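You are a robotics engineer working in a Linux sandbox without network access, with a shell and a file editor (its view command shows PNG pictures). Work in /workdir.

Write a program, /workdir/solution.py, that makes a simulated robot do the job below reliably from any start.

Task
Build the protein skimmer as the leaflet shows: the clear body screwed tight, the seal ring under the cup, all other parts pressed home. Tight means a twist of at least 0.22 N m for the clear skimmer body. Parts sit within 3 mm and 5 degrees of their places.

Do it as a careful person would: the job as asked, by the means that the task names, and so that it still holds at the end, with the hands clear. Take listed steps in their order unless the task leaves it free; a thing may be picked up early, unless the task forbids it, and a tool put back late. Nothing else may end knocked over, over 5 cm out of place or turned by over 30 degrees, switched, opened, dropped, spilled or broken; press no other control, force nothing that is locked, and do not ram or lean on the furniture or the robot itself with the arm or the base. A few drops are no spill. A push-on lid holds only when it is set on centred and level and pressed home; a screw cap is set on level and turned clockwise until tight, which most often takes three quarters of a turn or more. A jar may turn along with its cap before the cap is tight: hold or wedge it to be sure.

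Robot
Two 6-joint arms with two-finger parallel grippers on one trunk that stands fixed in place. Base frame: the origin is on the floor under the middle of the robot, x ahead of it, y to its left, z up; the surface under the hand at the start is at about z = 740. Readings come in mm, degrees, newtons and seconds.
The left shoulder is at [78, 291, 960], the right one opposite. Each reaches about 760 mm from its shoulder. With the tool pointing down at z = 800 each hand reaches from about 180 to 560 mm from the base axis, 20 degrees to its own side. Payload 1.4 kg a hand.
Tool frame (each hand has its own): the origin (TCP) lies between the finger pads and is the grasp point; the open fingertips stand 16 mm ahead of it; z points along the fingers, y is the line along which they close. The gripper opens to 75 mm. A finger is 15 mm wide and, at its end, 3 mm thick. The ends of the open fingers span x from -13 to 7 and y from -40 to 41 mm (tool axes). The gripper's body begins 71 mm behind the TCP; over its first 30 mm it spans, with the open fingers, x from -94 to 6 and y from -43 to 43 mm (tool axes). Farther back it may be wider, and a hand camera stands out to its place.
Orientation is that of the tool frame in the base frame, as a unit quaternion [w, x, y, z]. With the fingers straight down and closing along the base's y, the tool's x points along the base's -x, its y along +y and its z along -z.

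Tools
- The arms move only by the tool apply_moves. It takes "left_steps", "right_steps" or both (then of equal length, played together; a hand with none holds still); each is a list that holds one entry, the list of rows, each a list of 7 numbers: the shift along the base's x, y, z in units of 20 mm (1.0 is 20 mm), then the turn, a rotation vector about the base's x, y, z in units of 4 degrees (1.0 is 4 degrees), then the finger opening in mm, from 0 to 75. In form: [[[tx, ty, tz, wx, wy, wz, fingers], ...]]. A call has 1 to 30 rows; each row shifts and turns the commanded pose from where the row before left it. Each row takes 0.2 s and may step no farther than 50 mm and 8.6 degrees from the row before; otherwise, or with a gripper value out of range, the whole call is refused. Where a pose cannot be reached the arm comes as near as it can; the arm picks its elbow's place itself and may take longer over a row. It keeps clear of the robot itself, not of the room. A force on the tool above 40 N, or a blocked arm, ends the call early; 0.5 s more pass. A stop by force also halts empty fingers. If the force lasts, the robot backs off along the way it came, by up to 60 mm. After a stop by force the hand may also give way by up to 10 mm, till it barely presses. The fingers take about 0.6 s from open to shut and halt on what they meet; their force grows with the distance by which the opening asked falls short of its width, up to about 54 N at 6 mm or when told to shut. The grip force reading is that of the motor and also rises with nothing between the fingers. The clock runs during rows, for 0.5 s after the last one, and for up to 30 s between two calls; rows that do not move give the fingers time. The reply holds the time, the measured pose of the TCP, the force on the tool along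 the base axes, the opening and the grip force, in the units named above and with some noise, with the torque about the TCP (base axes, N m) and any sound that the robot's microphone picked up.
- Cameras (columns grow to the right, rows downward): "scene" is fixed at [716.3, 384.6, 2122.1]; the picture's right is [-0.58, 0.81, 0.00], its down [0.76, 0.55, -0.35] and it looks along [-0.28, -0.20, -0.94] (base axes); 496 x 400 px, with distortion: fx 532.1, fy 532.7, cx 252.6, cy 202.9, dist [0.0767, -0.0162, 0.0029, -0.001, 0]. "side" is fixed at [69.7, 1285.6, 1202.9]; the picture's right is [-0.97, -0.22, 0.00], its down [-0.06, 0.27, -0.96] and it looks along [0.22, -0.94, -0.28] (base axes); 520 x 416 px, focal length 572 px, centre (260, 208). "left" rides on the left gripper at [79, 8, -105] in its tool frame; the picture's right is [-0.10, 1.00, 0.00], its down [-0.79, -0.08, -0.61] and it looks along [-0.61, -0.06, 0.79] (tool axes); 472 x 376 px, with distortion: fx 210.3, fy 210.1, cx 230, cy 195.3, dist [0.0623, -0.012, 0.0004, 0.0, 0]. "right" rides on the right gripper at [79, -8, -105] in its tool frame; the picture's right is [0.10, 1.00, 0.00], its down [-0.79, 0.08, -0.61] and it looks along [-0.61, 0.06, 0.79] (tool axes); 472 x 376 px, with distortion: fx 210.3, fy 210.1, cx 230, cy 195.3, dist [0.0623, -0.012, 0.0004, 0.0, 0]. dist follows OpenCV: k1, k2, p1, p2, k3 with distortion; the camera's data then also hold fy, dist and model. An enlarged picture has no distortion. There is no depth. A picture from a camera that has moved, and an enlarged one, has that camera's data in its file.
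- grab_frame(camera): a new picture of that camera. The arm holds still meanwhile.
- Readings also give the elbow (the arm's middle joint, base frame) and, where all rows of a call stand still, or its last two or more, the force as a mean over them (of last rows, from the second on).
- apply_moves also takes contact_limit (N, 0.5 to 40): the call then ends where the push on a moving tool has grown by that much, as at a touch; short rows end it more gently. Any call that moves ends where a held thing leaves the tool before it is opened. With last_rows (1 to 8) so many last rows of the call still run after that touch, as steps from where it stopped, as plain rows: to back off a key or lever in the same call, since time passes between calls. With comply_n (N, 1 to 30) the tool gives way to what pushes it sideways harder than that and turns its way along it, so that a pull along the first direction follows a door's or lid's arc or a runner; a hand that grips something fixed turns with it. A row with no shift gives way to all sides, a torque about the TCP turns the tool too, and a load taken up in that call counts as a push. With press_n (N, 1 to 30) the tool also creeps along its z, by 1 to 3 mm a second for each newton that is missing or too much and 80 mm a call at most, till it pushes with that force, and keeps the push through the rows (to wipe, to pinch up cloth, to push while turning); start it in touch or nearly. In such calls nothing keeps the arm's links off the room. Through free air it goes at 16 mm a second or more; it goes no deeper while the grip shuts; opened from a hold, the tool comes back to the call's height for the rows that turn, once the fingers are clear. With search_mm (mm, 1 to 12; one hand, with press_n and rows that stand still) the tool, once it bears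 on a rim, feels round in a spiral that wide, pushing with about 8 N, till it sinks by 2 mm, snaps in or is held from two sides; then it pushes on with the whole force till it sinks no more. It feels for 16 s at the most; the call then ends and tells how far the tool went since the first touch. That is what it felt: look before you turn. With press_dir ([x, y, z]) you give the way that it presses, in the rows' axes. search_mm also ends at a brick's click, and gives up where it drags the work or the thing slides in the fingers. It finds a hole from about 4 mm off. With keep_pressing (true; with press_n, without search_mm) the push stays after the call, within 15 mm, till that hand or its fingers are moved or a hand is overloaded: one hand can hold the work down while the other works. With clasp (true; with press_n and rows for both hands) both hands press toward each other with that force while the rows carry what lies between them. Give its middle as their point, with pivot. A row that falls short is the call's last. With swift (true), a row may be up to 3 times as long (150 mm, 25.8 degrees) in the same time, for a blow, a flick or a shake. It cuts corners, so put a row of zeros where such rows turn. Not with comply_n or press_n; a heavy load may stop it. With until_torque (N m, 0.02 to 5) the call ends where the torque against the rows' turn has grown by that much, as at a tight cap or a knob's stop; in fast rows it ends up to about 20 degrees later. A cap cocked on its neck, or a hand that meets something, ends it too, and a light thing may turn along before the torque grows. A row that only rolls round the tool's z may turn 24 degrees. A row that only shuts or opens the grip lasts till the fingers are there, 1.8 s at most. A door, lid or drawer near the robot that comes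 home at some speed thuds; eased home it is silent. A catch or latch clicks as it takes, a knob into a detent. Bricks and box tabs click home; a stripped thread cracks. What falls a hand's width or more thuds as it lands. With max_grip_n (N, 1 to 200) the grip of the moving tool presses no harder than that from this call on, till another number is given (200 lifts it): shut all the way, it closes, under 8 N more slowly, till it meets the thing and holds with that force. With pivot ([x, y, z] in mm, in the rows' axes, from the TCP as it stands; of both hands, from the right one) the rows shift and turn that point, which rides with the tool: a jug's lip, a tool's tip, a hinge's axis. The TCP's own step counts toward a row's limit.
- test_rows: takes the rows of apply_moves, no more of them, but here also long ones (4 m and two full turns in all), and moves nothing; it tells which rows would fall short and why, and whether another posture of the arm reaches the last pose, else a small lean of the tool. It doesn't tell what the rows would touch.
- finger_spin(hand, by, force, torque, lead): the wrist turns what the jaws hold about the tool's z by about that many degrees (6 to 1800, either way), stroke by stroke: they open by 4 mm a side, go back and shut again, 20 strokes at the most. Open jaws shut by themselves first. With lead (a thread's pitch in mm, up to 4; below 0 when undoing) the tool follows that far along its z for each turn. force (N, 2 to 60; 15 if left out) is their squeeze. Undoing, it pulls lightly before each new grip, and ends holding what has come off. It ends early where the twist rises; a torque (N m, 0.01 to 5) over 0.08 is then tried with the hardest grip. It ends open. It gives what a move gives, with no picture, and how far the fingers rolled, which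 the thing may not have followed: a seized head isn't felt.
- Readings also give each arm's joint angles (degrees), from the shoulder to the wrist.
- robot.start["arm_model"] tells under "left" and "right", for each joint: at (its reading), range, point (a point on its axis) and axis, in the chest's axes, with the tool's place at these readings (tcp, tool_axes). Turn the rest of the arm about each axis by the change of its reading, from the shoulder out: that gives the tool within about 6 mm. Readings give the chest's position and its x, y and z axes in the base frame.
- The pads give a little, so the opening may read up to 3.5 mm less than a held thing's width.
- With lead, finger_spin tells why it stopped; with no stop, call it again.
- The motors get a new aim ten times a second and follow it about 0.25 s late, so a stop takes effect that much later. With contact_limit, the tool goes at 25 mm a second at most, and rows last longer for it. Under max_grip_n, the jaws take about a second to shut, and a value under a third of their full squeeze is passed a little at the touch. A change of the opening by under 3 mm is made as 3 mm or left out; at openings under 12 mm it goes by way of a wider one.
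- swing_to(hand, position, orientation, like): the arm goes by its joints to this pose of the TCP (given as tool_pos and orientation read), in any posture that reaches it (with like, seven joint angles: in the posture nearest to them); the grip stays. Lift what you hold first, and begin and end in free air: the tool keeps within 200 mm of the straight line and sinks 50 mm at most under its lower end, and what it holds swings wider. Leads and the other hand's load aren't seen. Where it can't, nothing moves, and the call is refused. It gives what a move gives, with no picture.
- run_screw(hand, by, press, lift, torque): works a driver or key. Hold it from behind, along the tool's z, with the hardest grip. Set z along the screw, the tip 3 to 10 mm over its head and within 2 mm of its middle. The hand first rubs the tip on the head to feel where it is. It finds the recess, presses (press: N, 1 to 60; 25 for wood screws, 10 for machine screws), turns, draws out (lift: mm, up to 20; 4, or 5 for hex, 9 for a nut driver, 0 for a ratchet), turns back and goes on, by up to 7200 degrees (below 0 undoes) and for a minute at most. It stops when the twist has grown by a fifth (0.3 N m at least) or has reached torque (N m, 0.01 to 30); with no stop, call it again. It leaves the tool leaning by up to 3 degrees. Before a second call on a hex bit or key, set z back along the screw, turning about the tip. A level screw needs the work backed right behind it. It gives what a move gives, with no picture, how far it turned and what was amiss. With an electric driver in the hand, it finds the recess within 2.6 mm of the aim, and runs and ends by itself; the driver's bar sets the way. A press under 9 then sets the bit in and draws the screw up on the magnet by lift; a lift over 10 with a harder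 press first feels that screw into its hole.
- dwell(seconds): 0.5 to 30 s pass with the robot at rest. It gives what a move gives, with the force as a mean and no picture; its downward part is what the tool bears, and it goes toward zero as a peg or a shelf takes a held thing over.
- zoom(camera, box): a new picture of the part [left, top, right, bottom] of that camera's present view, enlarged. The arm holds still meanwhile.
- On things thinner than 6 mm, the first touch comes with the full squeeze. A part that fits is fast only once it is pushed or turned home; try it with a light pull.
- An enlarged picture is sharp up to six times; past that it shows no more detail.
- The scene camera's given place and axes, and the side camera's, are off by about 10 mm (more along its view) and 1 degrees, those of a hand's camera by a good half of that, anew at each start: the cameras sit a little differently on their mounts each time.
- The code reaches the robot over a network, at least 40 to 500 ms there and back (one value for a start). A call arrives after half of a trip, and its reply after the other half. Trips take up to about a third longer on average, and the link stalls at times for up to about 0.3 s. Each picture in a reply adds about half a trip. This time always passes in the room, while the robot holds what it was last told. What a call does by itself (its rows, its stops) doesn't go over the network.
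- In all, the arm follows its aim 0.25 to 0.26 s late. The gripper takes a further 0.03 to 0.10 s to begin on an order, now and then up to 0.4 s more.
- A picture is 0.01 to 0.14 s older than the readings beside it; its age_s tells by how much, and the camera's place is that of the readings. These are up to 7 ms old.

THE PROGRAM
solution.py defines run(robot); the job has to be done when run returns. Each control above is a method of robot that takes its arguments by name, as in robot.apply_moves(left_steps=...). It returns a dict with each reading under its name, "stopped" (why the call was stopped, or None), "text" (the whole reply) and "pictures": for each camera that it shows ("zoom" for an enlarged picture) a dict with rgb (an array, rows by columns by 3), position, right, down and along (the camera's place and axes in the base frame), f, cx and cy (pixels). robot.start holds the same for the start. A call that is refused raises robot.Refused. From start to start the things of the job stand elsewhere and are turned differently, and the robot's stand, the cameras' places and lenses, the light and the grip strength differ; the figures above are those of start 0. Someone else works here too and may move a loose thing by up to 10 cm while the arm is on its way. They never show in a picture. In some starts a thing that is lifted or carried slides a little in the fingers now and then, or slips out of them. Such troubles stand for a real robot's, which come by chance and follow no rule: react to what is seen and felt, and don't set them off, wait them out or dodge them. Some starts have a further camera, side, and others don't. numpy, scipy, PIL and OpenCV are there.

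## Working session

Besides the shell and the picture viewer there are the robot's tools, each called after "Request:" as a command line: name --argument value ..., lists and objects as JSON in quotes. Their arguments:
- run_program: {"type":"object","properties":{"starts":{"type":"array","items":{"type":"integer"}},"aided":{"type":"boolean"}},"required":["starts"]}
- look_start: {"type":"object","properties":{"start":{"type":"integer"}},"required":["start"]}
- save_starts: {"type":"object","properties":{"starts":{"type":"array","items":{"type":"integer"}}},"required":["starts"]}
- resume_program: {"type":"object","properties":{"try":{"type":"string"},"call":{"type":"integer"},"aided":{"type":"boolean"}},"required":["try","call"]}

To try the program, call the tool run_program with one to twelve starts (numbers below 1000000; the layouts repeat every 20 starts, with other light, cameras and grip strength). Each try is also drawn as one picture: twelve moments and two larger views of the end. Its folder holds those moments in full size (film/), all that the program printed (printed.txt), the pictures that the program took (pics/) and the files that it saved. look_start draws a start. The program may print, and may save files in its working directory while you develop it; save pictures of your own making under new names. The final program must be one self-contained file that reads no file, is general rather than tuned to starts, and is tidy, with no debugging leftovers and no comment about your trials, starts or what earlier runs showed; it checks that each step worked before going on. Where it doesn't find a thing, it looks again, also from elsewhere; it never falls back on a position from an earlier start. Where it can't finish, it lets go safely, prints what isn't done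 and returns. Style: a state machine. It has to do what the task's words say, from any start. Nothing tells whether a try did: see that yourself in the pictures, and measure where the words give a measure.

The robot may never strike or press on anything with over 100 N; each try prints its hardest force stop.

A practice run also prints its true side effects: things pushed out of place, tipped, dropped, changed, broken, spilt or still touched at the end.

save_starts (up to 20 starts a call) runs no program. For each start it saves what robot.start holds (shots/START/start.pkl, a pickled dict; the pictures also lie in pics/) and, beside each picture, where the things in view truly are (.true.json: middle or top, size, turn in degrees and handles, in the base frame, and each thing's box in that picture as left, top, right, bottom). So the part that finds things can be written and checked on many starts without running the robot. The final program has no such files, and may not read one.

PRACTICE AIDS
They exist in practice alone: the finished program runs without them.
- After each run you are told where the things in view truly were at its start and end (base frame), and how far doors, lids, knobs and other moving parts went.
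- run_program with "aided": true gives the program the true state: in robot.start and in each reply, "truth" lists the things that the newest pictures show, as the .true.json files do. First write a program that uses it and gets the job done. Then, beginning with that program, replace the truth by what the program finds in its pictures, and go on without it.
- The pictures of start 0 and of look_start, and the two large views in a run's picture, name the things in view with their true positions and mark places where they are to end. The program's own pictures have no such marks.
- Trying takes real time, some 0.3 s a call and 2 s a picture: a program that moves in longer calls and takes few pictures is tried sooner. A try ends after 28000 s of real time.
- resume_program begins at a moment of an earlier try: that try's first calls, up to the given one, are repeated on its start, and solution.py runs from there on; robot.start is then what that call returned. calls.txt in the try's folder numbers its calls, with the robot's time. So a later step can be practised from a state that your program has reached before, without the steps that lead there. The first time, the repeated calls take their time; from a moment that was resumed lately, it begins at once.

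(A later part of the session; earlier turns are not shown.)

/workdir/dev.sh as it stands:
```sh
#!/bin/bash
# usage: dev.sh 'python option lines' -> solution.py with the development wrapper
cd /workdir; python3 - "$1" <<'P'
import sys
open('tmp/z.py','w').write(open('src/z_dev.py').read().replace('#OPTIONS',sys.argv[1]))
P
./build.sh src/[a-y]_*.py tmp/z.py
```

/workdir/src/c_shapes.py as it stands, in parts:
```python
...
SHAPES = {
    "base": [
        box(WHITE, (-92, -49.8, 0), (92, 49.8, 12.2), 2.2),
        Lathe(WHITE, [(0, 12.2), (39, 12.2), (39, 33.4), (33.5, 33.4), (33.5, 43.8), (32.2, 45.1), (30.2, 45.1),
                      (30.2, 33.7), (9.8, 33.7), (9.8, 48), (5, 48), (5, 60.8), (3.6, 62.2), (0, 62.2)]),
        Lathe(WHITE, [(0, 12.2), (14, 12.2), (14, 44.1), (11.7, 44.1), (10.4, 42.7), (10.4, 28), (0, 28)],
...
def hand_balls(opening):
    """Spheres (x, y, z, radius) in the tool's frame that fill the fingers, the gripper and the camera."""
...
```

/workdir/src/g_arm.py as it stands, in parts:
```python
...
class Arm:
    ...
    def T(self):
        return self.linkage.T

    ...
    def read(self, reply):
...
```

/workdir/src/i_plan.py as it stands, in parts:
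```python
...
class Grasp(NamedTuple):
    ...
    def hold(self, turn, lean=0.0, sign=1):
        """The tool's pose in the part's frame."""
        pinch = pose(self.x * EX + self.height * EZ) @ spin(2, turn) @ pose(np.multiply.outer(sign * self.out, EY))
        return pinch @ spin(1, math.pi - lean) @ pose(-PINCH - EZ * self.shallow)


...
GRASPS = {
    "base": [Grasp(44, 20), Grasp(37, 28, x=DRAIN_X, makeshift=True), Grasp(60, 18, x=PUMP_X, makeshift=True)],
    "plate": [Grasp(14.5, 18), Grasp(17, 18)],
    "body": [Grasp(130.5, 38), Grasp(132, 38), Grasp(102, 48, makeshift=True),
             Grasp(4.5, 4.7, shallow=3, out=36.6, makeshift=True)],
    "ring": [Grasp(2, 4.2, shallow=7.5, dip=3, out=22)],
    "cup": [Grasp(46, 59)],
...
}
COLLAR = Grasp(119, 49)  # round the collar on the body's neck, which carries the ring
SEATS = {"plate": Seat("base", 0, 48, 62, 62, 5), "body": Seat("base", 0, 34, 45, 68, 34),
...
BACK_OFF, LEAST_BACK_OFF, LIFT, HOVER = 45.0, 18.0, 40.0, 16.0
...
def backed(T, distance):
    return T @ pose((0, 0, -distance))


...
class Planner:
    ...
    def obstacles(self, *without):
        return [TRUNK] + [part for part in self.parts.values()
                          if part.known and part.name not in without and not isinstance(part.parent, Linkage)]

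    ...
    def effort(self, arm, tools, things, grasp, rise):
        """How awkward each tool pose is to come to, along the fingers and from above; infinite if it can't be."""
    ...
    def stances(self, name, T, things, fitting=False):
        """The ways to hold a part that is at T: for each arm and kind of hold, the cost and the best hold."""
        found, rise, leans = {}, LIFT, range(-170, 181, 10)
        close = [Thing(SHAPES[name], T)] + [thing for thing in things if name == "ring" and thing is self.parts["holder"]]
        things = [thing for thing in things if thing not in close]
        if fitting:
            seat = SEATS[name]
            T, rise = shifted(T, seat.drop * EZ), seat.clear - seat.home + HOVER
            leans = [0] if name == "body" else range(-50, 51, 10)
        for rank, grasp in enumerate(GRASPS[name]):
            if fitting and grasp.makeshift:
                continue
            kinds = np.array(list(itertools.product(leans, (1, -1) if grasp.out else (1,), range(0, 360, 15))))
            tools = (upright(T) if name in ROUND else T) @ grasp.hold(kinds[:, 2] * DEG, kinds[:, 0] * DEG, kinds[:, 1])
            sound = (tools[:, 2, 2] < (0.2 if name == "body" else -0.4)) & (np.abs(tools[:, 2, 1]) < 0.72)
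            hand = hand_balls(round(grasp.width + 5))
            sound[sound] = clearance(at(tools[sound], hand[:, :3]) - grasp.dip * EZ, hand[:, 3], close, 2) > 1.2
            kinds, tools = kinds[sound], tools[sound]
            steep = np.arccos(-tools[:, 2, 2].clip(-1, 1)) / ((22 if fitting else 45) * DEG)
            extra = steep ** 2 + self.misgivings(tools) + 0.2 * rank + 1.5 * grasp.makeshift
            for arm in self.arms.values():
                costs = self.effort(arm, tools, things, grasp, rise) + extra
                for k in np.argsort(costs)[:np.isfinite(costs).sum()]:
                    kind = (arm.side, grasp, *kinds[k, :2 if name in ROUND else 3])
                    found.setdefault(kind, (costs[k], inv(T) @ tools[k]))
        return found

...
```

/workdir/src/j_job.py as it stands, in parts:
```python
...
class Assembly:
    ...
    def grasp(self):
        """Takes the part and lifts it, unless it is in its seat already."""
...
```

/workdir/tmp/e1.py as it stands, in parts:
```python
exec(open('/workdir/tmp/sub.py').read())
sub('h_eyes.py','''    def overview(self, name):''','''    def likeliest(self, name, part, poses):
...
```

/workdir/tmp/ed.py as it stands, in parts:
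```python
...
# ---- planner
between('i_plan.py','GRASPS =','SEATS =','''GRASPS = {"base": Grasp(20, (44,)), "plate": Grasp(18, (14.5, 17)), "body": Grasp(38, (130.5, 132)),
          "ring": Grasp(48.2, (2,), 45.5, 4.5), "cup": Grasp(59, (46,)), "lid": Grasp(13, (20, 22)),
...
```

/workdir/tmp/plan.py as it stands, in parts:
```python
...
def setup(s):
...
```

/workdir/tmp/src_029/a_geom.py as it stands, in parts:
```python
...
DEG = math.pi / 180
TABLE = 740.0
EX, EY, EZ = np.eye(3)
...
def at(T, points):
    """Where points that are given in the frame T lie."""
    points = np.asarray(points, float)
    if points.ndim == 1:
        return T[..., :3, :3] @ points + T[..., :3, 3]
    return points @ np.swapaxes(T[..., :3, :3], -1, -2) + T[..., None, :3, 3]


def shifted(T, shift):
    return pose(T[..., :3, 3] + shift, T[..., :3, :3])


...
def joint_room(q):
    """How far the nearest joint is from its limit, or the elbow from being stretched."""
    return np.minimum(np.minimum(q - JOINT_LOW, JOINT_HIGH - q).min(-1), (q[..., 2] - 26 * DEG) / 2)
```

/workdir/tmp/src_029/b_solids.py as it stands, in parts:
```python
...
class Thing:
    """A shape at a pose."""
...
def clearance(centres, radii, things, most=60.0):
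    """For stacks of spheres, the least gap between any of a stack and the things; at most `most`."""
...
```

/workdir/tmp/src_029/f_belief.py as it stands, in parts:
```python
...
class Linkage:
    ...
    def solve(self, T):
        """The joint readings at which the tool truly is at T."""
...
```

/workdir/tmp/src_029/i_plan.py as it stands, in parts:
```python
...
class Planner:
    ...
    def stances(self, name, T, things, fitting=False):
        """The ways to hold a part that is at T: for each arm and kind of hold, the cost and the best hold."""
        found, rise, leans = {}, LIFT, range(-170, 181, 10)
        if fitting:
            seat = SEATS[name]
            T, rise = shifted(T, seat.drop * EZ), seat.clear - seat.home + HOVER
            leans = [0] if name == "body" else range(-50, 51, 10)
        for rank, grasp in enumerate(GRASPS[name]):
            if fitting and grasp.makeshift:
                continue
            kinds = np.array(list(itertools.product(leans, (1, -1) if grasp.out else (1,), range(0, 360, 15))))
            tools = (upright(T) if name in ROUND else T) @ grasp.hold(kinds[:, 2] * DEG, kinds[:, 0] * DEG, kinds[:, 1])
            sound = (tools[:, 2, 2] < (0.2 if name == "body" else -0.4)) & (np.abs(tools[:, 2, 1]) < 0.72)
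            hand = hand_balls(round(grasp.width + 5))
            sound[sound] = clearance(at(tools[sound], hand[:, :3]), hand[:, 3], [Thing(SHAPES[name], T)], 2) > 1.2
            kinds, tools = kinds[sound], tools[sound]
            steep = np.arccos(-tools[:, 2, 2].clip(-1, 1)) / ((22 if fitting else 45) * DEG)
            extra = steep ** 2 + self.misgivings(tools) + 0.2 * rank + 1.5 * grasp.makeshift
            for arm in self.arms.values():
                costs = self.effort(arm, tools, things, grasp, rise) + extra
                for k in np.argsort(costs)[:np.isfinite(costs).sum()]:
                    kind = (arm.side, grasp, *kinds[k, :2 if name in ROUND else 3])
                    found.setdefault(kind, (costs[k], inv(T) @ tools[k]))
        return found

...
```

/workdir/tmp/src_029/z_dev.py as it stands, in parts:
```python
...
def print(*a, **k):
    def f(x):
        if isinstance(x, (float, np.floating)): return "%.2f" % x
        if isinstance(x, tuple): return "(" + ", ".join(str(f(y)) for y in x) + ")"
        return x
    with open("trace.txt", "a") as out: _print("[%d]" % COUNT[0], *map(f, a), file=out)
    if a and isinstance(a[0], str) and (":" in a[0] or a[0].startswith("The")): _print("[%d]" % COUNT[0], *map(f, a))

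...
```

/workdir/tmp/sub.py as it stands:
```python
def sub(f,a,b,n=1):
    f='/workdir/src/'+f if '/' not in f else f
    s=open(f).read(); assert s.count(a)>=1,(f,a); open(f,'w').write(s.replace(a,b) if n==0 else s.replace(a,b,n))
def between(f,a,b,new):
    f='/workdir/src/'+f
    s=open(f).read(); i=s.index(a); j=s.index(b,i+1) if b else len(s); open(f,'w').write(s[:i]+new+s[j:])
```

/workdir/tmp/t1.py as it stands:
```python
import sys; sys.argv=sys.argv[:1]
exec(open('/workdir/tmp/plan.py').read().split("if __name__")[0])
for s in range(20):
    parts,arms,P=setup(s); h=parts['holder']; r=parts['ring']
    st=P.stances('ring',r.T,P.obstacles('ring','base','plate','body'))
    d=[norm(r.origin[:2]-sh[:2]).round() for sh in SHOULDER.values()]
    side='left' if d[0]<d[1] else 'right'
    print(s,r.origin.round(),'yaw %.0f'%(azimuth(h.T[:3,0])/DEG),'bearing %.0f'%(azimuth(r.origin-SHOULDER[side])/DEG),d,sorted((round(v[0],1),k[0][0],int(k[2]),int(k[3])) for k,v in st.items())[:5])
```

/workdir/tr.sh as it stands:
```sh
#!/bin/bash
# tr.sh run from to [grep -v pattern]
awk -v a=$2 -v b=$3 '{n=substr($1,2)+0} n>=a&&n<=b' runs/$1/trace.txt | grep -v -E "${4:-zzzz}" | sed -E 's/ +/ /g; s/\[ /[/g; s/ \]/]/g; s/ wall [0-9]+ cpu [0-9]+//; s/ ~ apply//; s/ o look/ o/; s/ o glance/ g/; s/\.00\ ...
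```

```bash
cd /workdir && export OMP_NUM_THREADS=1 && cat > tmp/e.py <<'E'
exec(open('/workdir/tmp/sub.py').read())
between('i_plan.py','        found, rise, leans = {}, LIFT','        if fitting:\n            seat','''        found, rise, leans, turns = {}, LIFT, range(-170, 181, 10), range(0, 360, 15)
        if name == "ring" and not fitting and T[2, 3] > TABLE + 10:  # the fingers close between the holder's rails
            turns, things = (90, 270), [thing for thing in things if thing is not self.parts["holder"]]
''')
sub('i_plan.py','(1, -1) if grasp.out else (1,), range(0, 360, 15))))','(1, -1) if grasp.out else (1,), turns)))')
sub('i_plan.py','clearance(at(tools[sound], hand[:, :3]) - grasp.dip * EZ, hand[:, 3], close, 2)','clearance(at(tools[sound], hand[:, :3]), hand[:, 3], [Thing(SHAPES[name], T)], 2)')
E
python3 tmp/e.py; python3 tmp/t1.py | sed 's/np.float64//g' | sed -n '5p;7p;16p;18,20p'; (python3 tmp/plan.py 4 6 12 > tmp/pa.txt 2>&1 & python3 tmp/plan.py 15 17 19 > tmp/pb.txt 2>&1; wait); cat tmp/pa.txt tmp/pb.txt
```

```text
4 [ 578. -266.  759.] yaw -87 bearing 4 [(767.0), (519.0)] [((0.2), 'r', 20, 1), ((0.4), 'r', 30, 1), ((0.5), 'r', 30, -1), ((0.7), 'r', 20, -1), ((1.6), 'r', 10, 1)]
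6 [544. -53. 759.] yaw -107 bearing 27 [(599.0), (543.0)] [((0.5), 'l', 30, 1), ((0.6), 'r', 30, -1), ((0.6), 'r', 30, 1), ((0.8), 'r', 20, -1), ((2.4), 'l', 30, -1)]
15 [ 634. -237.  759.] yaw -94 bearing 6 [(786.0), (577.0)] [((0.5), 'r', 30, -1), ((0.5), 'r', 30, 1)]
17 [ 578. -226.  759.] yaw -119 bearing 8 [(738.0), (523.0)] [((0.3), 'r', 20, 1), ((0.5), 'r', 30, 1), ((0.6), 'r', 30, -1), ((0.8), 'r', 20, -1), ((1.3), 'r', 10, -1)]
18 [ 561. -194.  759.] yaw -112 bearing 12 [(704.0), (512.0)] [((0.3), 'r', 20, 1), ((0.5), 'r', 30, -1), ((0.5), 'r', 30, 1), ((0.8), 'r', 20, -1), ((1.2), 'r', 10, -1)]
19 [625. -89. 759.] yaw -115 bearing 20 [(686.0), (603.0)] []
4 15s edge 316 cost 32 R0->(390,-80,90) 4s plate:[6]R0 body:[9]R60>R0 ring:[6]R20 cup:[7]R40 lid:[8]R40 pipe:[4]L10 knob:[6]L10 tube:[4]R10 muffler:[15]R90>R50>R0
6 13s edge 212 cost 22 5s plate:[5]L0 body:[10]L80>L0 ring:[7]R20 cup:[4]R20 lid:[5]R20 pipe:[4]L10 knob:[6]L10 tube:[4]R10 muffler:[9]R50>L0
12 20s edge 264 cost 50 L0m37->(465,100,-105) 4s plate:[5]L0 body:[19]L100>L60>L0 ring:[5]L10 cup:[7]R40 lid:[8]R0>L20 pipe:[8]L40>L10 knob:[6]L10 tube:[6]L30 muffler:[21]R110m21>R50>L10
15 15s edge 276 cost 27 R0->(345,-80,90) 4s plate:[6]L0 body:[9]R70>R0 ring:[8]R30 cup:[3]R10 lid:[4]R10 pipe:[4]L10 knob:[6]R0 tube:[7]R30 muffler:[15]R100>R50>R0
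17 21s edge 204 cost 27 L0->(315,-40,180) 5s plate:[5]L0 body:[22]L100m102>L60>R0 ring:[6]R20 cup:[3]R10 lid:[4]R10 pipe:[4]L10 knob:[6]R10 tube:[4]R0 muffler:[15]R90>R50>R10
19 26s edge 300 cost 92 L10->(375,-40,90) 10s plate:[6]L0 body:[27]L140m102>R60>R0 ring:FAIL cup:[3]R10 lid:[5]L20 pipe:[4]L10 knob:[10]L40 tube:[6]R30 muffler:[15]R90>R50>R0
```

```bash
cd /workdir && export OMP_NUM_THREADS=1 && cat > tmp/t1.py <<'E'
import sys; sys.argv=sys.argv[:1]
exec(open('/workdir/tmp/plan.py').read().split("if __name__")[0])
parts,arms,P=setup(19); r=parts['ring']; g=GRASPS['ring'][0]; arm=arms['right']
things=P.obstacles('ring','holder','base','plate','body')
for lean in (20,25,30,35,40,45,50):
  for turn in (90,270):
    for sign in (1,-1):
        T=r.T@g.hold(turn*DEG,lean*DEG,sign)
        q=arm.linkage.solve(np.array([T,backed(T,BACK_OFF),shifted(T,EZ*LIFT)]))
        if joint_room(q).min()<-8*DEG: continue
        hand=hand_balls(round(g.width+5)); h2=hand_balls(round(g.opening))
        print(lean,turn,sign,'room',(joint_room(q)/DEG).round(1),'self %.1f'%clearance(at(T,hand[:,:3]),hand[:,3],[r]),'holder %.1f'%clearance(at(T,h2[:,:3]),h2[:,3],[parts['holder']]),'eff',P.effort(arm,T[None],things,g,LIFT))
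E
python3 tmp/t1.py; grep -n "ring" runs/029_start19/trace.txt | grep "==" | head
```

```text
20 90 1 room [-6.2 -6.2 -6.2] self 1.7 holder 2.4 eff [inf]
20 90 -1 room [-6.2 -6.2 -6.2] self 1.7 holder 2.4 eff [inf]
25 90 1 room [-6.2 -6.2 -6.2] self 1.7 holder 2.5 eff [inf]
25 90 -1 room [-6.2 -3.1 -6.2] self 1.7 holder 2.5 eff [inf]
30 90 1 room [-6.2 -6.2 -6.2] self 1.3 holder 2.1 eff [inf]
30 90 -1 room [5.3 9.3 1.5] self 1.3 holder 2.1 eff [inf]
35 90 1 room [-6.2 -4.9 -6.2] self 1.1 holder 1.5 eff [inf]
35 90 -1 room [11.9 15.4  9.9] self 1.1 holder 1.5 eff [0.13]
40 90 1 room [ 1.1  8.  -6.2] self 1.1 holder 0.9 eff [inf]
40 90 -1 room [16.6 20.  15.2] self 1.1 holder 0.9 eff [0.13]
45 90 1 room [ 8.8 13.7  7.1] self 1.1 holder 0.3 eff [0.5]
45 90 -1 room [20.3 23.7 19.3] self 1.1 holder 0.3 eff [0.14]
50 90 1 room [13.5 17.9 12.5] self 0.4 holder 0.4 eff [0.17]
50 90 -1 room [23.4 26.9 22.8] self 0.4 holder 0.4 eff [0.15]
472:[314] == reach ring right wall 519 cpu 56 [ 255.05 -132.53    0.58]
483:[324] == close_in ring right wall 532 cpu 57 [ 255.19 -132.27    0.64]
493:[332] == grasp ring right wall 544 cpu 57 [ 255.21 -132.28    0.74]
499:[336] == line_up ring right wall 551 cpu 57 [ 251.23 -106.3     2.04]
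501:[336] == put_by ring right wall 551 cpu 57 [ 251.23 -106.3     2.04]
504:[336] == recover ring right wall 552 cpu 57 [ 251.23 -106.3     2.04]
507:[337] == survey ring right wall 555 cpu 57 [248.74 -73.05   2.62]
520:[357] == explore ring right wall 591 cpu 60 [662.64 108.03   7.87]
522:[357] == choose ring right wall 591 cpu 60 [662.64 108.03   7.87]
524:[357] == line_up ring right wall 591 cpu 60 [662.64 108.03   7.87]
```

```bash
cd /workdir && export OMP_NUM_THREADS=1 && sed -i 's/Grasp(2, 4.2, shallow=7.5/Grasp(2, 4.6, shallow=7.5/' src/i_plan.py && python3 tmp/plan.py 19 && grep -n "def tamp" -A16 src/j_job.py && ./dev.sh ''
```

```text
19 21s edge 300 cost 42 L10->(375,-40,90) 4s plate:[6]L0 body:[27]L140m102>R60>R0 ring:[11]R40 cup:[3]R10 lid:[5]L20 pipe:[4]L10 knob:[10]L40 tube:[6]R30 muffler:[15]R90>R50>R0
422:    def tamp(self):
423-        """The fingers centre the ring by closing on the collar below it, and then push it down from the rim."""
424-        arm, tool = self.arm, self.part.T @ self.move.hold
425-        self.part = self.parts["ring"]
426-        self.tally["tamps"] += 1
427-        arm.grip(COLLAR.width - 2)
428-        arm.grip(60)
429-        over = shifted(tool, 36 * EZ)
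430-        arm.glide(over, step=4.0)
431-        arm.settle(over, at(over, PINCH), -EZ, (1, 2))
432-        for opening, rise in ((36, 24), (41, 12)):
433-            arm.grip(opening)
434-            arm.glide(shifted(tool, rise * EZ), step=1.5)
435-        return self.release
436-
437-    def set_on(self):
438-        """Lowers the body on to its thread."""
```

```bash
cd /workdir && sed -i 's/COLLAR = Grasp(119, 49)/COLLAR = Grasp(116.5, 49)/' src/i_plan.py && ./dev.sh '' && wc -l solution.py
```

```text
2531 solution.py
```

Request:
run_program --starts '[4,6,7,8,9,10]' --aided true

```text
start 4: the program ran to its end; ended at 967 s after 624 calls; force stops 0; side effects: none; picture: runs/030_start4/film.png
truly, at the start (base frame, mm): skimmer base middle [433.0, -98.0, 773.0], turned 140.0 degrees; black seal ring middle [568.0, -265.0, 761.0], turned -86.0 degrees; red bubble plate middle [357.0, 70.0, 750.0], turned 113.0 degrees; clear skimmer body middle [495.0, 140.0, 773.0], turned -146.0 degrees; collection cup middle [610.0, -559.0, 771.0], turned 111.0 degrees; red cup lid middle [616.0, -19.0, 753.0], turned 91.0 degrees; grey drain pipe middle [546.0, 332.0, 797.0], turned -74.0 degrees; red level knob middle [377.0, 150.0, 754.0], turned 29.0 degrees; blue air tube middle [573.0, -347.0, 800.0], turned -86.0 degrees; white air muffler middle [374.0, -437.0, 753.0], turned -169.0 degrees
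truly, at the end (base frame, mm): skimmer base middle [433.0, -98.0, 773.0], turned 140.0 degrees; black seal ring middle [433.0, -98.0, 893.0], turned -57.0 degrees; red bubble plate middle [433.0, -98.0, 798.0], turned 113.0 degrees; clear skimmer body middle [433.0, -98.0, 842.0], turned 60.0 degrees; collection cup middle [433.0, -98.0, 926.0], turned 168.0 degrees; red cup lid middle [433.0, -98.0, 964.0], turned 68.0 degrees; grey drain pipe middle [380.0, -55.0, 826.0], turned -105.0 degrees; red level knob middle [380.0, -55.0, 881.0], turned -101.0 degrees; blue air tube middle [484.0, -140.0, 840.0], turned -39.0 degrees; white air muffler middle [484.0, -140.0, 897.0], turned 148.0 degrees
[373] reach: the pipe is not where it was
[390] close_in: the pipe is not where it was
[624] The skimmer is built.
wall 952 cpu 63 calls 624

start 6: the program ran to its end; ended at 494 s after 320 calls; force stops 0; side effects: sk seal is still touched; picture: runs/030_start6/film.png
truly, at the start (base frame, mm): skimmer base middle [345.0, 33.0, 773.0], turned 20.0 degrees; black seal ring middle [536.0, -41.0, 761.0], turned -106.0 degrees; red bubble plate middle [493.0, 236.0, 750.0], turned -112.0 degrees; clear skimmer body middle [328.0, 257.0, 773.0], turned -17.0 degrees; collection cup middle [483.0, -254.0, 771.0], turned 136.0 degrees; red cup lid middle [275.0, -295.0, 753.0], turned 154.0 degrees; grey drain pipe middle [498.0, 501.0, 797.0], turned -115.0 degrees; red level knob middle [285.0, 170.0, 754.0], turned 5.0 degrees; blue air tube middle [514.0, -119.0, 800.0], turned -106.0 degrees; white air muffler middle [280.0, -136.0, 753.0], turned -93.0 degrees; skimmer parts holder middle [528.0, -69.0, 754.0], turned -106.0 degrees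; leaflet middle [721.0, 171.0, 873.0], turned -94.0 degrees
truly, at the end (base frame, mm): skimmer base middle [345.0, 33.0, 773.0], turned 20.0 degrees; black seal ring middle [156.0, -489.0, 1006.0], turned -75.0 degrees; red bubble plate middle [345.0, 33.0, 798.0], turned -153.0 degrees; clear skimmer body middle [345.0, 33.0, 842.0], turned -122.0 degrees; collection cup middle [483.0, -254.0, 771.0], turned 136.0 degrees; red cup lid middle [275.0, -295.0, 753.0], turned 154.0 degrees; grey drain pipe middle [498.0, 501.0, 797.0], turned -115.0 degrees; red level knob middle [285.0, 170.0, 754.0], turned 5.0 degrees; blue air tube middle [512.0, -120.0, 800.0], turned -105.0 degrees; white air muffler middle [280.0, -136.0, 753.0], turned -93.0 degrees
[263] put_by: there is no place to set the ring down
[275] put_by: there is no place to set the ring down
[284] put_by: there is no place to set the ring down
[293] put_by: there is no place to set the ring down
[302] put_by: there is no place to set the ring down
[311] put_by: there is no place to set the ring down
[320] put_by: there is no place to set the ring down
[320] Not fitted: ring, cup, lid, pipe, knob, tube, muffler
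wall 529 cpu 49 calls 320

start 7: the program ran to its end; ended at 849 s after 614 calls; force stops 0; side effects: none; picture: runs/030_start7/film.png
truly, at the start (base frame, mm): skimmer base middle [538.0, -93.0, 773.0], turned 78.0 degrees; black seal ring middle [468.0, -274.0, 761.0], turned -97.0 degrees; red bubble plate middle [358.0, 89.0, 750.0], turned -72.0 degrees; clear skimmer body middle [508.0, 171.0, 773.0], turned -61.0 degrees; collection cup middle [350.0, -509.0, 771.0], turned -16.0 degrees; red cup lid middle [332.0, -18.0, 753.0], turned 70.0 degrees; grey drain pipe middle [634.0, 226.0, 797.0], turned -99.0 degrees; red level knob middle [409.0, -109.0, 754.0], turned -94.0 degrees; blue air tube middle [458.0, -355.0, 800.0], turned -97.0 degrees; white air muffler middle [530.0, -429.0, 753.0], turned -104.0 degrees; skimmer parts holder middle [465.0, -304.0, 754.0], turned -97.0 degrees
truly, at the end (base frame, mm): skimmer base middle [329.0, -162.0, 773.0], turned 93.0 degrees; black seal ring middle [328.0, -162.0, 893.0], turned -55.0 degrees; red bubble plate middle [329.0, -162.0, 798.0], turned -37.0 degrees; clear skimmer body middle [329.0, -162.0, 842.0], turned -2.0 degrees; collection cup middle [329.0, -162.0, 926.0], turned 15.0 degrees; red cup lid middle [329.0, -162.0, 964.0], turned 52.0 degrees; grey drain pipe middle [325.0, -94.0, 826.0], turned -176.0 degrees; red level knob middle [325.0, -94.0, 881.0], turned -12.0 degrees; blue air tube middle [332.0, -228.0, 840.0], turned -147.0 degrees; white air muffler middle [332.0, -228.0, 897.0], turned -87.0 degrees
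[344] grasp: the cup has slipped out of the fingers
[614] The skimmer is built.
wall 899 cpu 72 calls 614

start 8: the program ran to its end; ended at 969 s after 640 calls; force stops 0; side effects: none; picture: runs/030_start8/film.png
truly, at the start (base frame, mm): skimmer base middle [444.0, 5.0, 773.0], turned -67.0 degrees; black seal ring middle [358.0, -266.0, 761.0], turned -56.0 degrees; red bubble plate middle [267.0, -131.0, 750.0], turned -11.0 degrees; clear skimmer body middle [606.0, 386.0, 773.0], turned -140.0 degrees; collection cup middle [580.0, -488.0, 771.0], turned 150.0 degrees; red cup lid middle [305.0, 45.0, 753.0], turned -116.0 degrees; grey drain pipe middle [521.0, 224.0, 797.0], turned -57.0 degrees; red level knob middle [454.0, 315.0, 754.0], turned 175.0 degrees; blue air tube middle [404.0, -333.0, 800.0], turned -56.0 degrees; white air muffler middle [572.0, -110.0, 753.0], turned -112.0 degrees; skimmer parts holder middle [374.0, -290.0, 754.0], turned -56.0 degrees
truly, at the end (base frame, mm): skimmer base middle [375.0, -39.0, 773.0], turned 45.0 degrees; black seal ring middle [375.0, -40.0, 893.0], turned -62.0 degrees; red bubble plate middle [375.0, -39.0, 798.0], turned 28.0 degrees; clear skimmer body middle [375.0, -39.0, 842.0], turned 117.0 degrees; collection cup middle [375.0, -39.0, 926.0], turned -147.0 degrees; red cup lid middle [375.0, -39.0, 964.0], turned -142.0 degrees; grey drain pipe middle [423.0, 9.0, 826.0], turned -57.0 degrees; red level knob middle [423.0, 9.0, 881.0], turned -170.0 degrees; blue air tube middle [328.0, -86.0, 840.0], turned -87.0 degrees; white air muffler middle [328.0, -86.0, 897.0], turned 139.0 degrees; skimmer parts holder middle [371.0, -288.0, 754.0], turned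 -57.0 degrees
[359] tamp: the right arm was stopped: stopped in row 2 (right hand): the held thing left the tool; the commanded pose is now the measured one
[640] The skimmer is built.
wall 952 cpu 70 calls 640

start 9: the program ran to its end; ended at 413 s after 258 calls; force stops 0; side effects: none; picture: runs/030_start9/film.png
truly, at the start (base frame, mm): skimmer base middle [349.0, -31.0, 773.0], turned -24.0 degrees; black seal ring middle [346.0, -223.0, 761.0], turned -67.0 degrees; red bubble plate middle [403.0, 416.0, 750.0], turned 123.0 degrees; clear skimmer body middle [530.0, 255.0, 773.0], turned 51.0 degrees; collection cup middle [393.0, -452.0, 771.0], turned 1.0 degrees; red cup lid middle [523.0, -191.0, 753.0], turned 82.0 degrees; grey drain pipe middle [312.0, 308.0, 797.0], turned -102.0 degrees; red level knob middle [196.0, 15.0, 754.0], turned -162.0 degrees; blue air tube middle [378.0, -298.0, 800.0], turned -67.0 degrees; white air muffler middle [236.0, -390.0, 753.0], turned -15.0 degrees; skimmer parts holder middle [358.0, -250.0, 754.0], turned -67.0 degrees; leaflet middle [693.0, -136.0, 873.0], turned -95.0 degrees
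truly, at the end (base frame, mm): skimmer base middle [285.0, -37.0, 773.0], turned 60.0 degrees; black seal ring middle [347.0, -220.0, 761.0], turned -63.0 degrees; red bubble plate middle [285.0, -37.0, 798.0], turned 60.0 degrees; clear skimmer body middle [225.0, -281.0, 773.0], turned -68.0 degrees; collection cup middle [393.0, -452.0, 771.0], turned 1.0 degrees; red cup lid middle [523.0, -191.0, 753.0], turned 82.0 degrees; grey drain pipe middle [312.0, 308.0, 797.0], turned -102.0 degrees; red level knob middle [196.0, 15.0, 754.0], turned -162.0 degrees; blue air tube middle [378.0, -298.0, 800.0], turned -67.0 degrees; white air muffler middle [236.0, -390.0, 753.0], turned -15.0 degrees; skimmer parts holder middle [358.0, -250.0, 754.0], turned -67.0 degrees
[184] line_up: the body has slipped out of the fingers
[209] choose: there is no way to bring the body home
[221] choose: there is no way to bring the body home
[233] choose: there is no way to bring the body home
[245] choose: there is no way to bring the body home
[257] choose: there is no way to bring the body home
[258] Not fitted: body, ring, cup, lid, pipe, knob, tube, muffler
wall 421 cpu 76 calls 258

start 10: the program ran to its end; ended at 961 s after 667 calls; force stops 0; side effects: none; picture: runs/030_start10/film.png
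truly, at the start (base frame, mm): skimmer base middle [409.0, -75.0, 773.0], turned -127.0 degrees; black seal ring middle [324.0, -251.0, 761.0], turned -88.0 degrees; red bubble plate middle [217.0, -47.0, 750.0], turned 4.0 degrees; clear skimmer body middle [262.0, 459.0, 773.0], turned 108.0 degrees; collection cup middle [441.0, -506.0, 771.0], turned -138.0 degrees; red cup lid middle [227.0, -377.0, 753.0], turned -73.0 degrees; grey drain pipe middle [307.0, 341.0, 797.0], turned -52.0 degrees; red level knob middle [403.0, 102.0, 754.0], turned 49.0 degrees; blue air tube middle [328.0, -333.0, 800.0], turned -88.0 degrees; white air muffler middle [330.0, -411.0, 753.0], turned 18.0 degrees; skimmer parts holder middle [326.0, -281.0, 754.0], turned -88.0 degrees; leaflet middle [691.0, -23.0, 873.0], turned -105.0 degrees
truly, at the end (base frame, mm): skimmer base middle [353.0, -40.0, 773.0], turned 70.0 degrees; black seal ring middle [353.0, -40.0, 893.0], turned 30.0 degrees; red bubble plate middle [353.0, -40.0, 798.0], turned -78.0 degrees; clear skimmer body middle [353.0, -40.0, 842.0], turned 34.0 degrees; collection cup middle [353.0, -40.0, 926.0], turned -67.0 degrees; red cup lid middle [353.0, -40.0, 964.0], turned 116.0 degrees; grey drain pipe middle [376.0, 24.0, 826.0], turned -43.0 degrees; red level knob middle [376.0, 24.0, 881.0], turned 94.0 degrees; blue air tube middle [331.0, -103.0, 840.0], turned -125.0 degrees; white air muffler middle [331.0, -103.0, 897.0], turned 97.0 degrees; skimmer parts holder middle [325.0, -282.0, 754.0], turned -88.0 degrees
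[341] tamp: the right arm was stopped: stopped in row 2 (right hand): the held thing left the tool; the commanded pose is now the measured one
[667] The skimmer is built.
wall 952 cpu 65 calls 667
```

```bash
cd /workdir && ./tr.sh 030_start6 240 266 | cut -c1-200; echo; ./tr.sh 030_start9 165 210 'o left|o right' | cut -c1-220
```

```text
[240] l 1 [349 41.4 912.9] F [-4.6 3.4 13.1] M [-0.33 -0.5 0.4] w 36.40 54.20  m [0.86 -0.54 0.64]
[241] l 1 [348.9 41.6 912.7] F [-0.2 -0.5 18.4] M [0.36 0.04 0.39] w 36.40 53.30  m [0.88 -0.78 0.56]
[242] l 1 [349.1 41.5 912.6] F [-1.5 1.1 21.6] M [0.02 -0.22 0.42] w 36.40 54  m [1.04 -1.04 0.73]
[243] l 10 [348.4 41.2 914.2] F [4.2 -2.9 0.5] M [0.21 0.1 0.1] w 36.80 54  m [1.63 0.85 0.38]
[243] truth [345, 33, 842] 0 -122 [774, 909] base [345, 33, 773] 20 0
[243] == release body left [1.63 0.85 0.38]
[244] l 2 [348.5 41.4 914.2] F [3.4 -1.7 0.2] M [-0.03 0 0.04] w 54.60 0.10  m [1.63 0.85 0.38]
[245] l 8 [348.3 41.4 961.9] F [-4.9 3.5 -2.6] M [0.03 -0.08 -0.03] w 54.60 0.10  m [0 0.85 0]
[246] o left base 0.93/1/217/2.7; body 0.79/0/107/0.6
[247] o left base 0.91/0/159/0.7; body 0.92/0/232/1.0
[247] truth [345, 33, 842] 0 -122 [774, 909] base [345, 33, 773] 20 0
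[247] == choose body left [0.07 0.04 0.09]
[247] == reach ring right [206.04 -131.89 0.7]
[248] l 18 [150.8 519.2 1020] F [1.7 2.8 1.7] M [0.06 0.08 0.03] w 54.60 0 
[249] r 24 [507.2 -48 864.4] F [-7.6 -5.5 0] M [-0.02 0.06 -0.04] w 22 0.10 
[250] g right holder 0.88/1/128/2.3; tube 0.97/0/50/0.2; ring 0.78/0/125/0.6; cup 0.97/0/48/0.4; 
[251] o right ring 0.90/3/663/0.8
[252] r 1 [511.8 -48.8 823.9] F [4.1 3.9 1] M [-0.02 0.02 -0.08] w 22 0.10 
[253] o right ring 0.94/4/681/2.0
[254] r 8 [522.7 -49 806.7] F [0 -0.2 -0.4] M [-0.02 -0.02 -0.03] w 22 0 
[255] r 8 [518.6 -52 805.2] F [1 1.5 -0.5] M [-0.08 0.03 -0.01] w 22 0.10 
[256] o right ring 0.92/2/643/1.3
[257] r 8 [524.5 -55.4 784.3] F [-0.9 -0.3 0.8] M [-0.06 0.01 0.01] w 22 0 
[257] == close_in ring right [206.08 -131.83 0.82]
[258] r 8 [526.2 -54.7 780.4] F [-5.2 -2.3 1.2] M [0.01 0.01 -0.03] w 22 0.10 
[259] o right ring 0.94/1/587/0.4
[260] r 5 [523.4 -56.6 773.4] F [1 0.6 1.2] M [0 0 -0.03] w 22 0.10 
[260] truth [536, -41, 761] 0 -106 [759, 763] base [345, 33, 773] 20 0
[260] == grasp ring right [206.09 -131.85 0.76]
[261] r 2 [524.3 -55.8 773.4] F [1.1 0.4 0.7] M [-0.02 -0.02 -0.01] w 4.90 54.10 
[262] r 8 [519.6 -58.9 806.8] F [-1.8 -0.5 -1.9] M [0 -0.05 -0.03] w 4.90 54.20 
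[263] o right fingers 0.89/1/93/0.4; ring 0.89/1/137/0.5
[263] truth [529, -46, 794] 1 -104 [791, 796] base [345, 33, 773] 20 0
[263] == line_up ring right [203.08 -99.03 1.45]
[263] truth [529, -46, 794] 1 -104 [791, 796] base [345, 33, 773] 20 0
[263] == put_by ring right [203.08 -99.03 1.45]
[263] put_by: there is no place to set the ring down
[263] truth [529, -46, 794] 1 -104 [791, 796] base [345, 33, 773] 20 0
[263] == recover ring right [203.08 -99.03 1.45]
[264] r 7 [514.8 -62.2 840.4] F [0.6 0.6 -2.2] M [0.03 -0.08 -0.05] w 4.90 54 
[264] truth [524, -49, 827] 3 -104 [823, 830] base [345, 33, 773] 20 0
[264] == survey ring right [200.01 -65.64 2.82]
[265] r 30 [163.6 -519.5 1016.9] F [1.6 0.1 -0.1] M [-0.06 0.05 -0.05] w 4.90 54.10 
[266] r 1 [149.4 -520.1 1016.9] F [1.7 -2 0.8] M [0.01 0.05 -0.05] w 4.90 54 

[165] r 7 [276.8 -467.2 871.8] F [-0.1 0.4 3.5] M [0.02 0.03 0.06] w 36.20 53.60 
[166] r 2 [276.5 -467.1 871.8] F [0.6 0.5 1.1] M [0.03 -0.08 -0.07] w 36.20 53.70 
[167] r 2 [275.8 -466.9 871.4] F [0.7 1.4 1.6] M [0.04 -0.04 -0.04] w 55.10 0 
[168] r 8 [252 -493.5 897.5] F [0.2 2.8 0.4] M [0 -0.04 -0.06] w 55.10 0 
[169] o right body 0.88/6/234/5.4
[169] truth [287, -476, 808] 0 -120 [740, 875] base [285, -37, 773] 60 0
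[169] == choose body right [440.1 -34.16 0.05]
[169] == reach body right [440.1 -34.16 0.05]
[170] r 17 [280.2 -475.8 959.2] F [-2.9 1.6 -2.7] M [0.03 -0.06 0] w 55.10 0 
[171] g right body 0.99/0/53/0.3; holder 0.90/0/67/1.5; tube 0.99/0/44/0.3; cup 0.99/0/57/0.5; muffler 0.95/0/40/0.4; ring 0.67/0/38/0.4; lid 0.73/0/15/0.4; 
[172] o right body 0.90/1/235/0.6
[173] r 1 [285.4 -480.5 927.3] F [-0.1 -0.6 1.8] M [0.02 0.04 -0.01] w 55.10 0.10 
[174] o right body 0.90/1/218/1.0
[175] r 8 [282.7 -479.8 905] F [1.4 1.1 1.8] M [0.07 -0.06 -0.02] w 55.10 0.10 
[176] r 8 [282.7 -477.3 904.7] F [1.5 -0.1 1.7] M [0.03 0.02 -0.01] w 55.10 0.20 
[177] o right body 0.87/2/217/1.2
[178] r 7 [281.7 -478.2 884.7] F [0.1 -0.1 0.6] M [-0.01 0.01 -0.03] w 55.10 0.10 
[178] == close_in body right [439.6 -34.16 0.08]
[179] r 8 [281.2 -478.7 880.5] F [-0.4 0.3 1.6] M [0.02 -0.03 0] w 55.10 0 
[180] o right body 0.88/0/212/0.3
[180] truth [287, -476, 808] 0 -120 [740, 875] base [285, -37, 773] 60 0
[180] == grasp body right [439.6 -34.15 0.08]
[181] r 2 [280.5 -478.4 879.1] F [0.2 0.8 1.3] M [0.06 0 -0.05] w 36.20 54.60 
[182] r 8 [279.6 -476.6 918.8] F [0.2 -0.1 -2.3] M [0 -0.02 0.02] w 36.20 53 
[183] o right fingers 0.97/0/91/0.3; body 0.87/0/85/0.5
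[183] truth [286, -475, 847] 0 -120 [779, 914] base [285, -37, 773] 60 0
[183] == line_up body right [438.72 5.55 0.11]
[184] r 24 [317.4 -218.2 1038.9] F [-0.7 0.3 0.2] M [0.05 0.02 0] w 0 39.70 stopped in row 13 (right hand): the held thing left the tool; the comm {'heard': 'thud'} 
[184] line_up: the body has slipped out of the fingers
[184] truth [226, -284, 773] 100 -67 [710, 835] base [285, -37, 773] 60 0
[184] == recover body right [179.08 128.4 9.26]
[185] ~ swing r 0 [317.3 -217.6 1039.6] F [2.5 -0.3 -0.6] M [0.04 0 0.07] w 0 39.30 
[186] r 2 [316.4 -218 1040.4] F [0 -0.7 -0.7] M [0.01 0.01 -0.03] w 54.80 0.10 
[187] r 4 [311.1 -220.7 1061.7] F [-4.1 -1.4 -4.2] M [0.04 -0.04 0.02] w 54.80 0.10 
[187] truth [225, -281, 773] 100 -68 [709, 836] base [285, -37, 773] 60 0
[187] == survey body right [179.08 128.4 9.26]
[188] r 10 [149.7 -518.5 1017.9] F [0.1 -0.8 0.7] M [0.01 0.1 -0.06] w 54.80 0.10 
[189] o scene leaflet 0.96/1/242/2.9
[190] o scene base 0.78/0/754/2.5
[191] o scene holder 0.94/0/293/1.1
[192] o scene ring 0.81/1/246/3.8
[193] o scene tube 0.86/0/96/0.0
[194] o scene muffler 0.96/0/109/1.3
[195] o scene lid 1/0/115/2.4
[196] o scene knob 0.90/0/96/1.6
[197] o scene cup 1/0/197/1.9
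[198] o scene pipe 0.89/0/135/1.7
[208] o scene body!missing 0.37/6/179/8.8
[209] o scene body 0.85/0/389/2.8
[209] truth [225, -281, 773] 100 -68 [709, 836] base [285, -37, 773] 60 0
[209] == explore body right [214.04 9.84 99.76]
[209] truth [225, -281, 773] 100 -68 [709, 836] base [285, -37, 773] 60 0
[209] == choose body right [214.04 9.84 99.76]
[209] choose: there is no way to bring the body home
[209] truth [225, -281, 773] 100 -68 [709, 836] base [285, -37, 773] 60 0
[209] == recover body right [214.04 9.84 99.76]
[210] r 2 [149.6 -518.5 1017.9] F [0.4 -2 0.7] M [0 0.03 0] w 54.80 0.10 
[210] truth [225, -281, 773] 100 -68 [709, 836] base [285, -37, 773] 60 0
[210] == survey body right [214.04 9.84 99.76]
```

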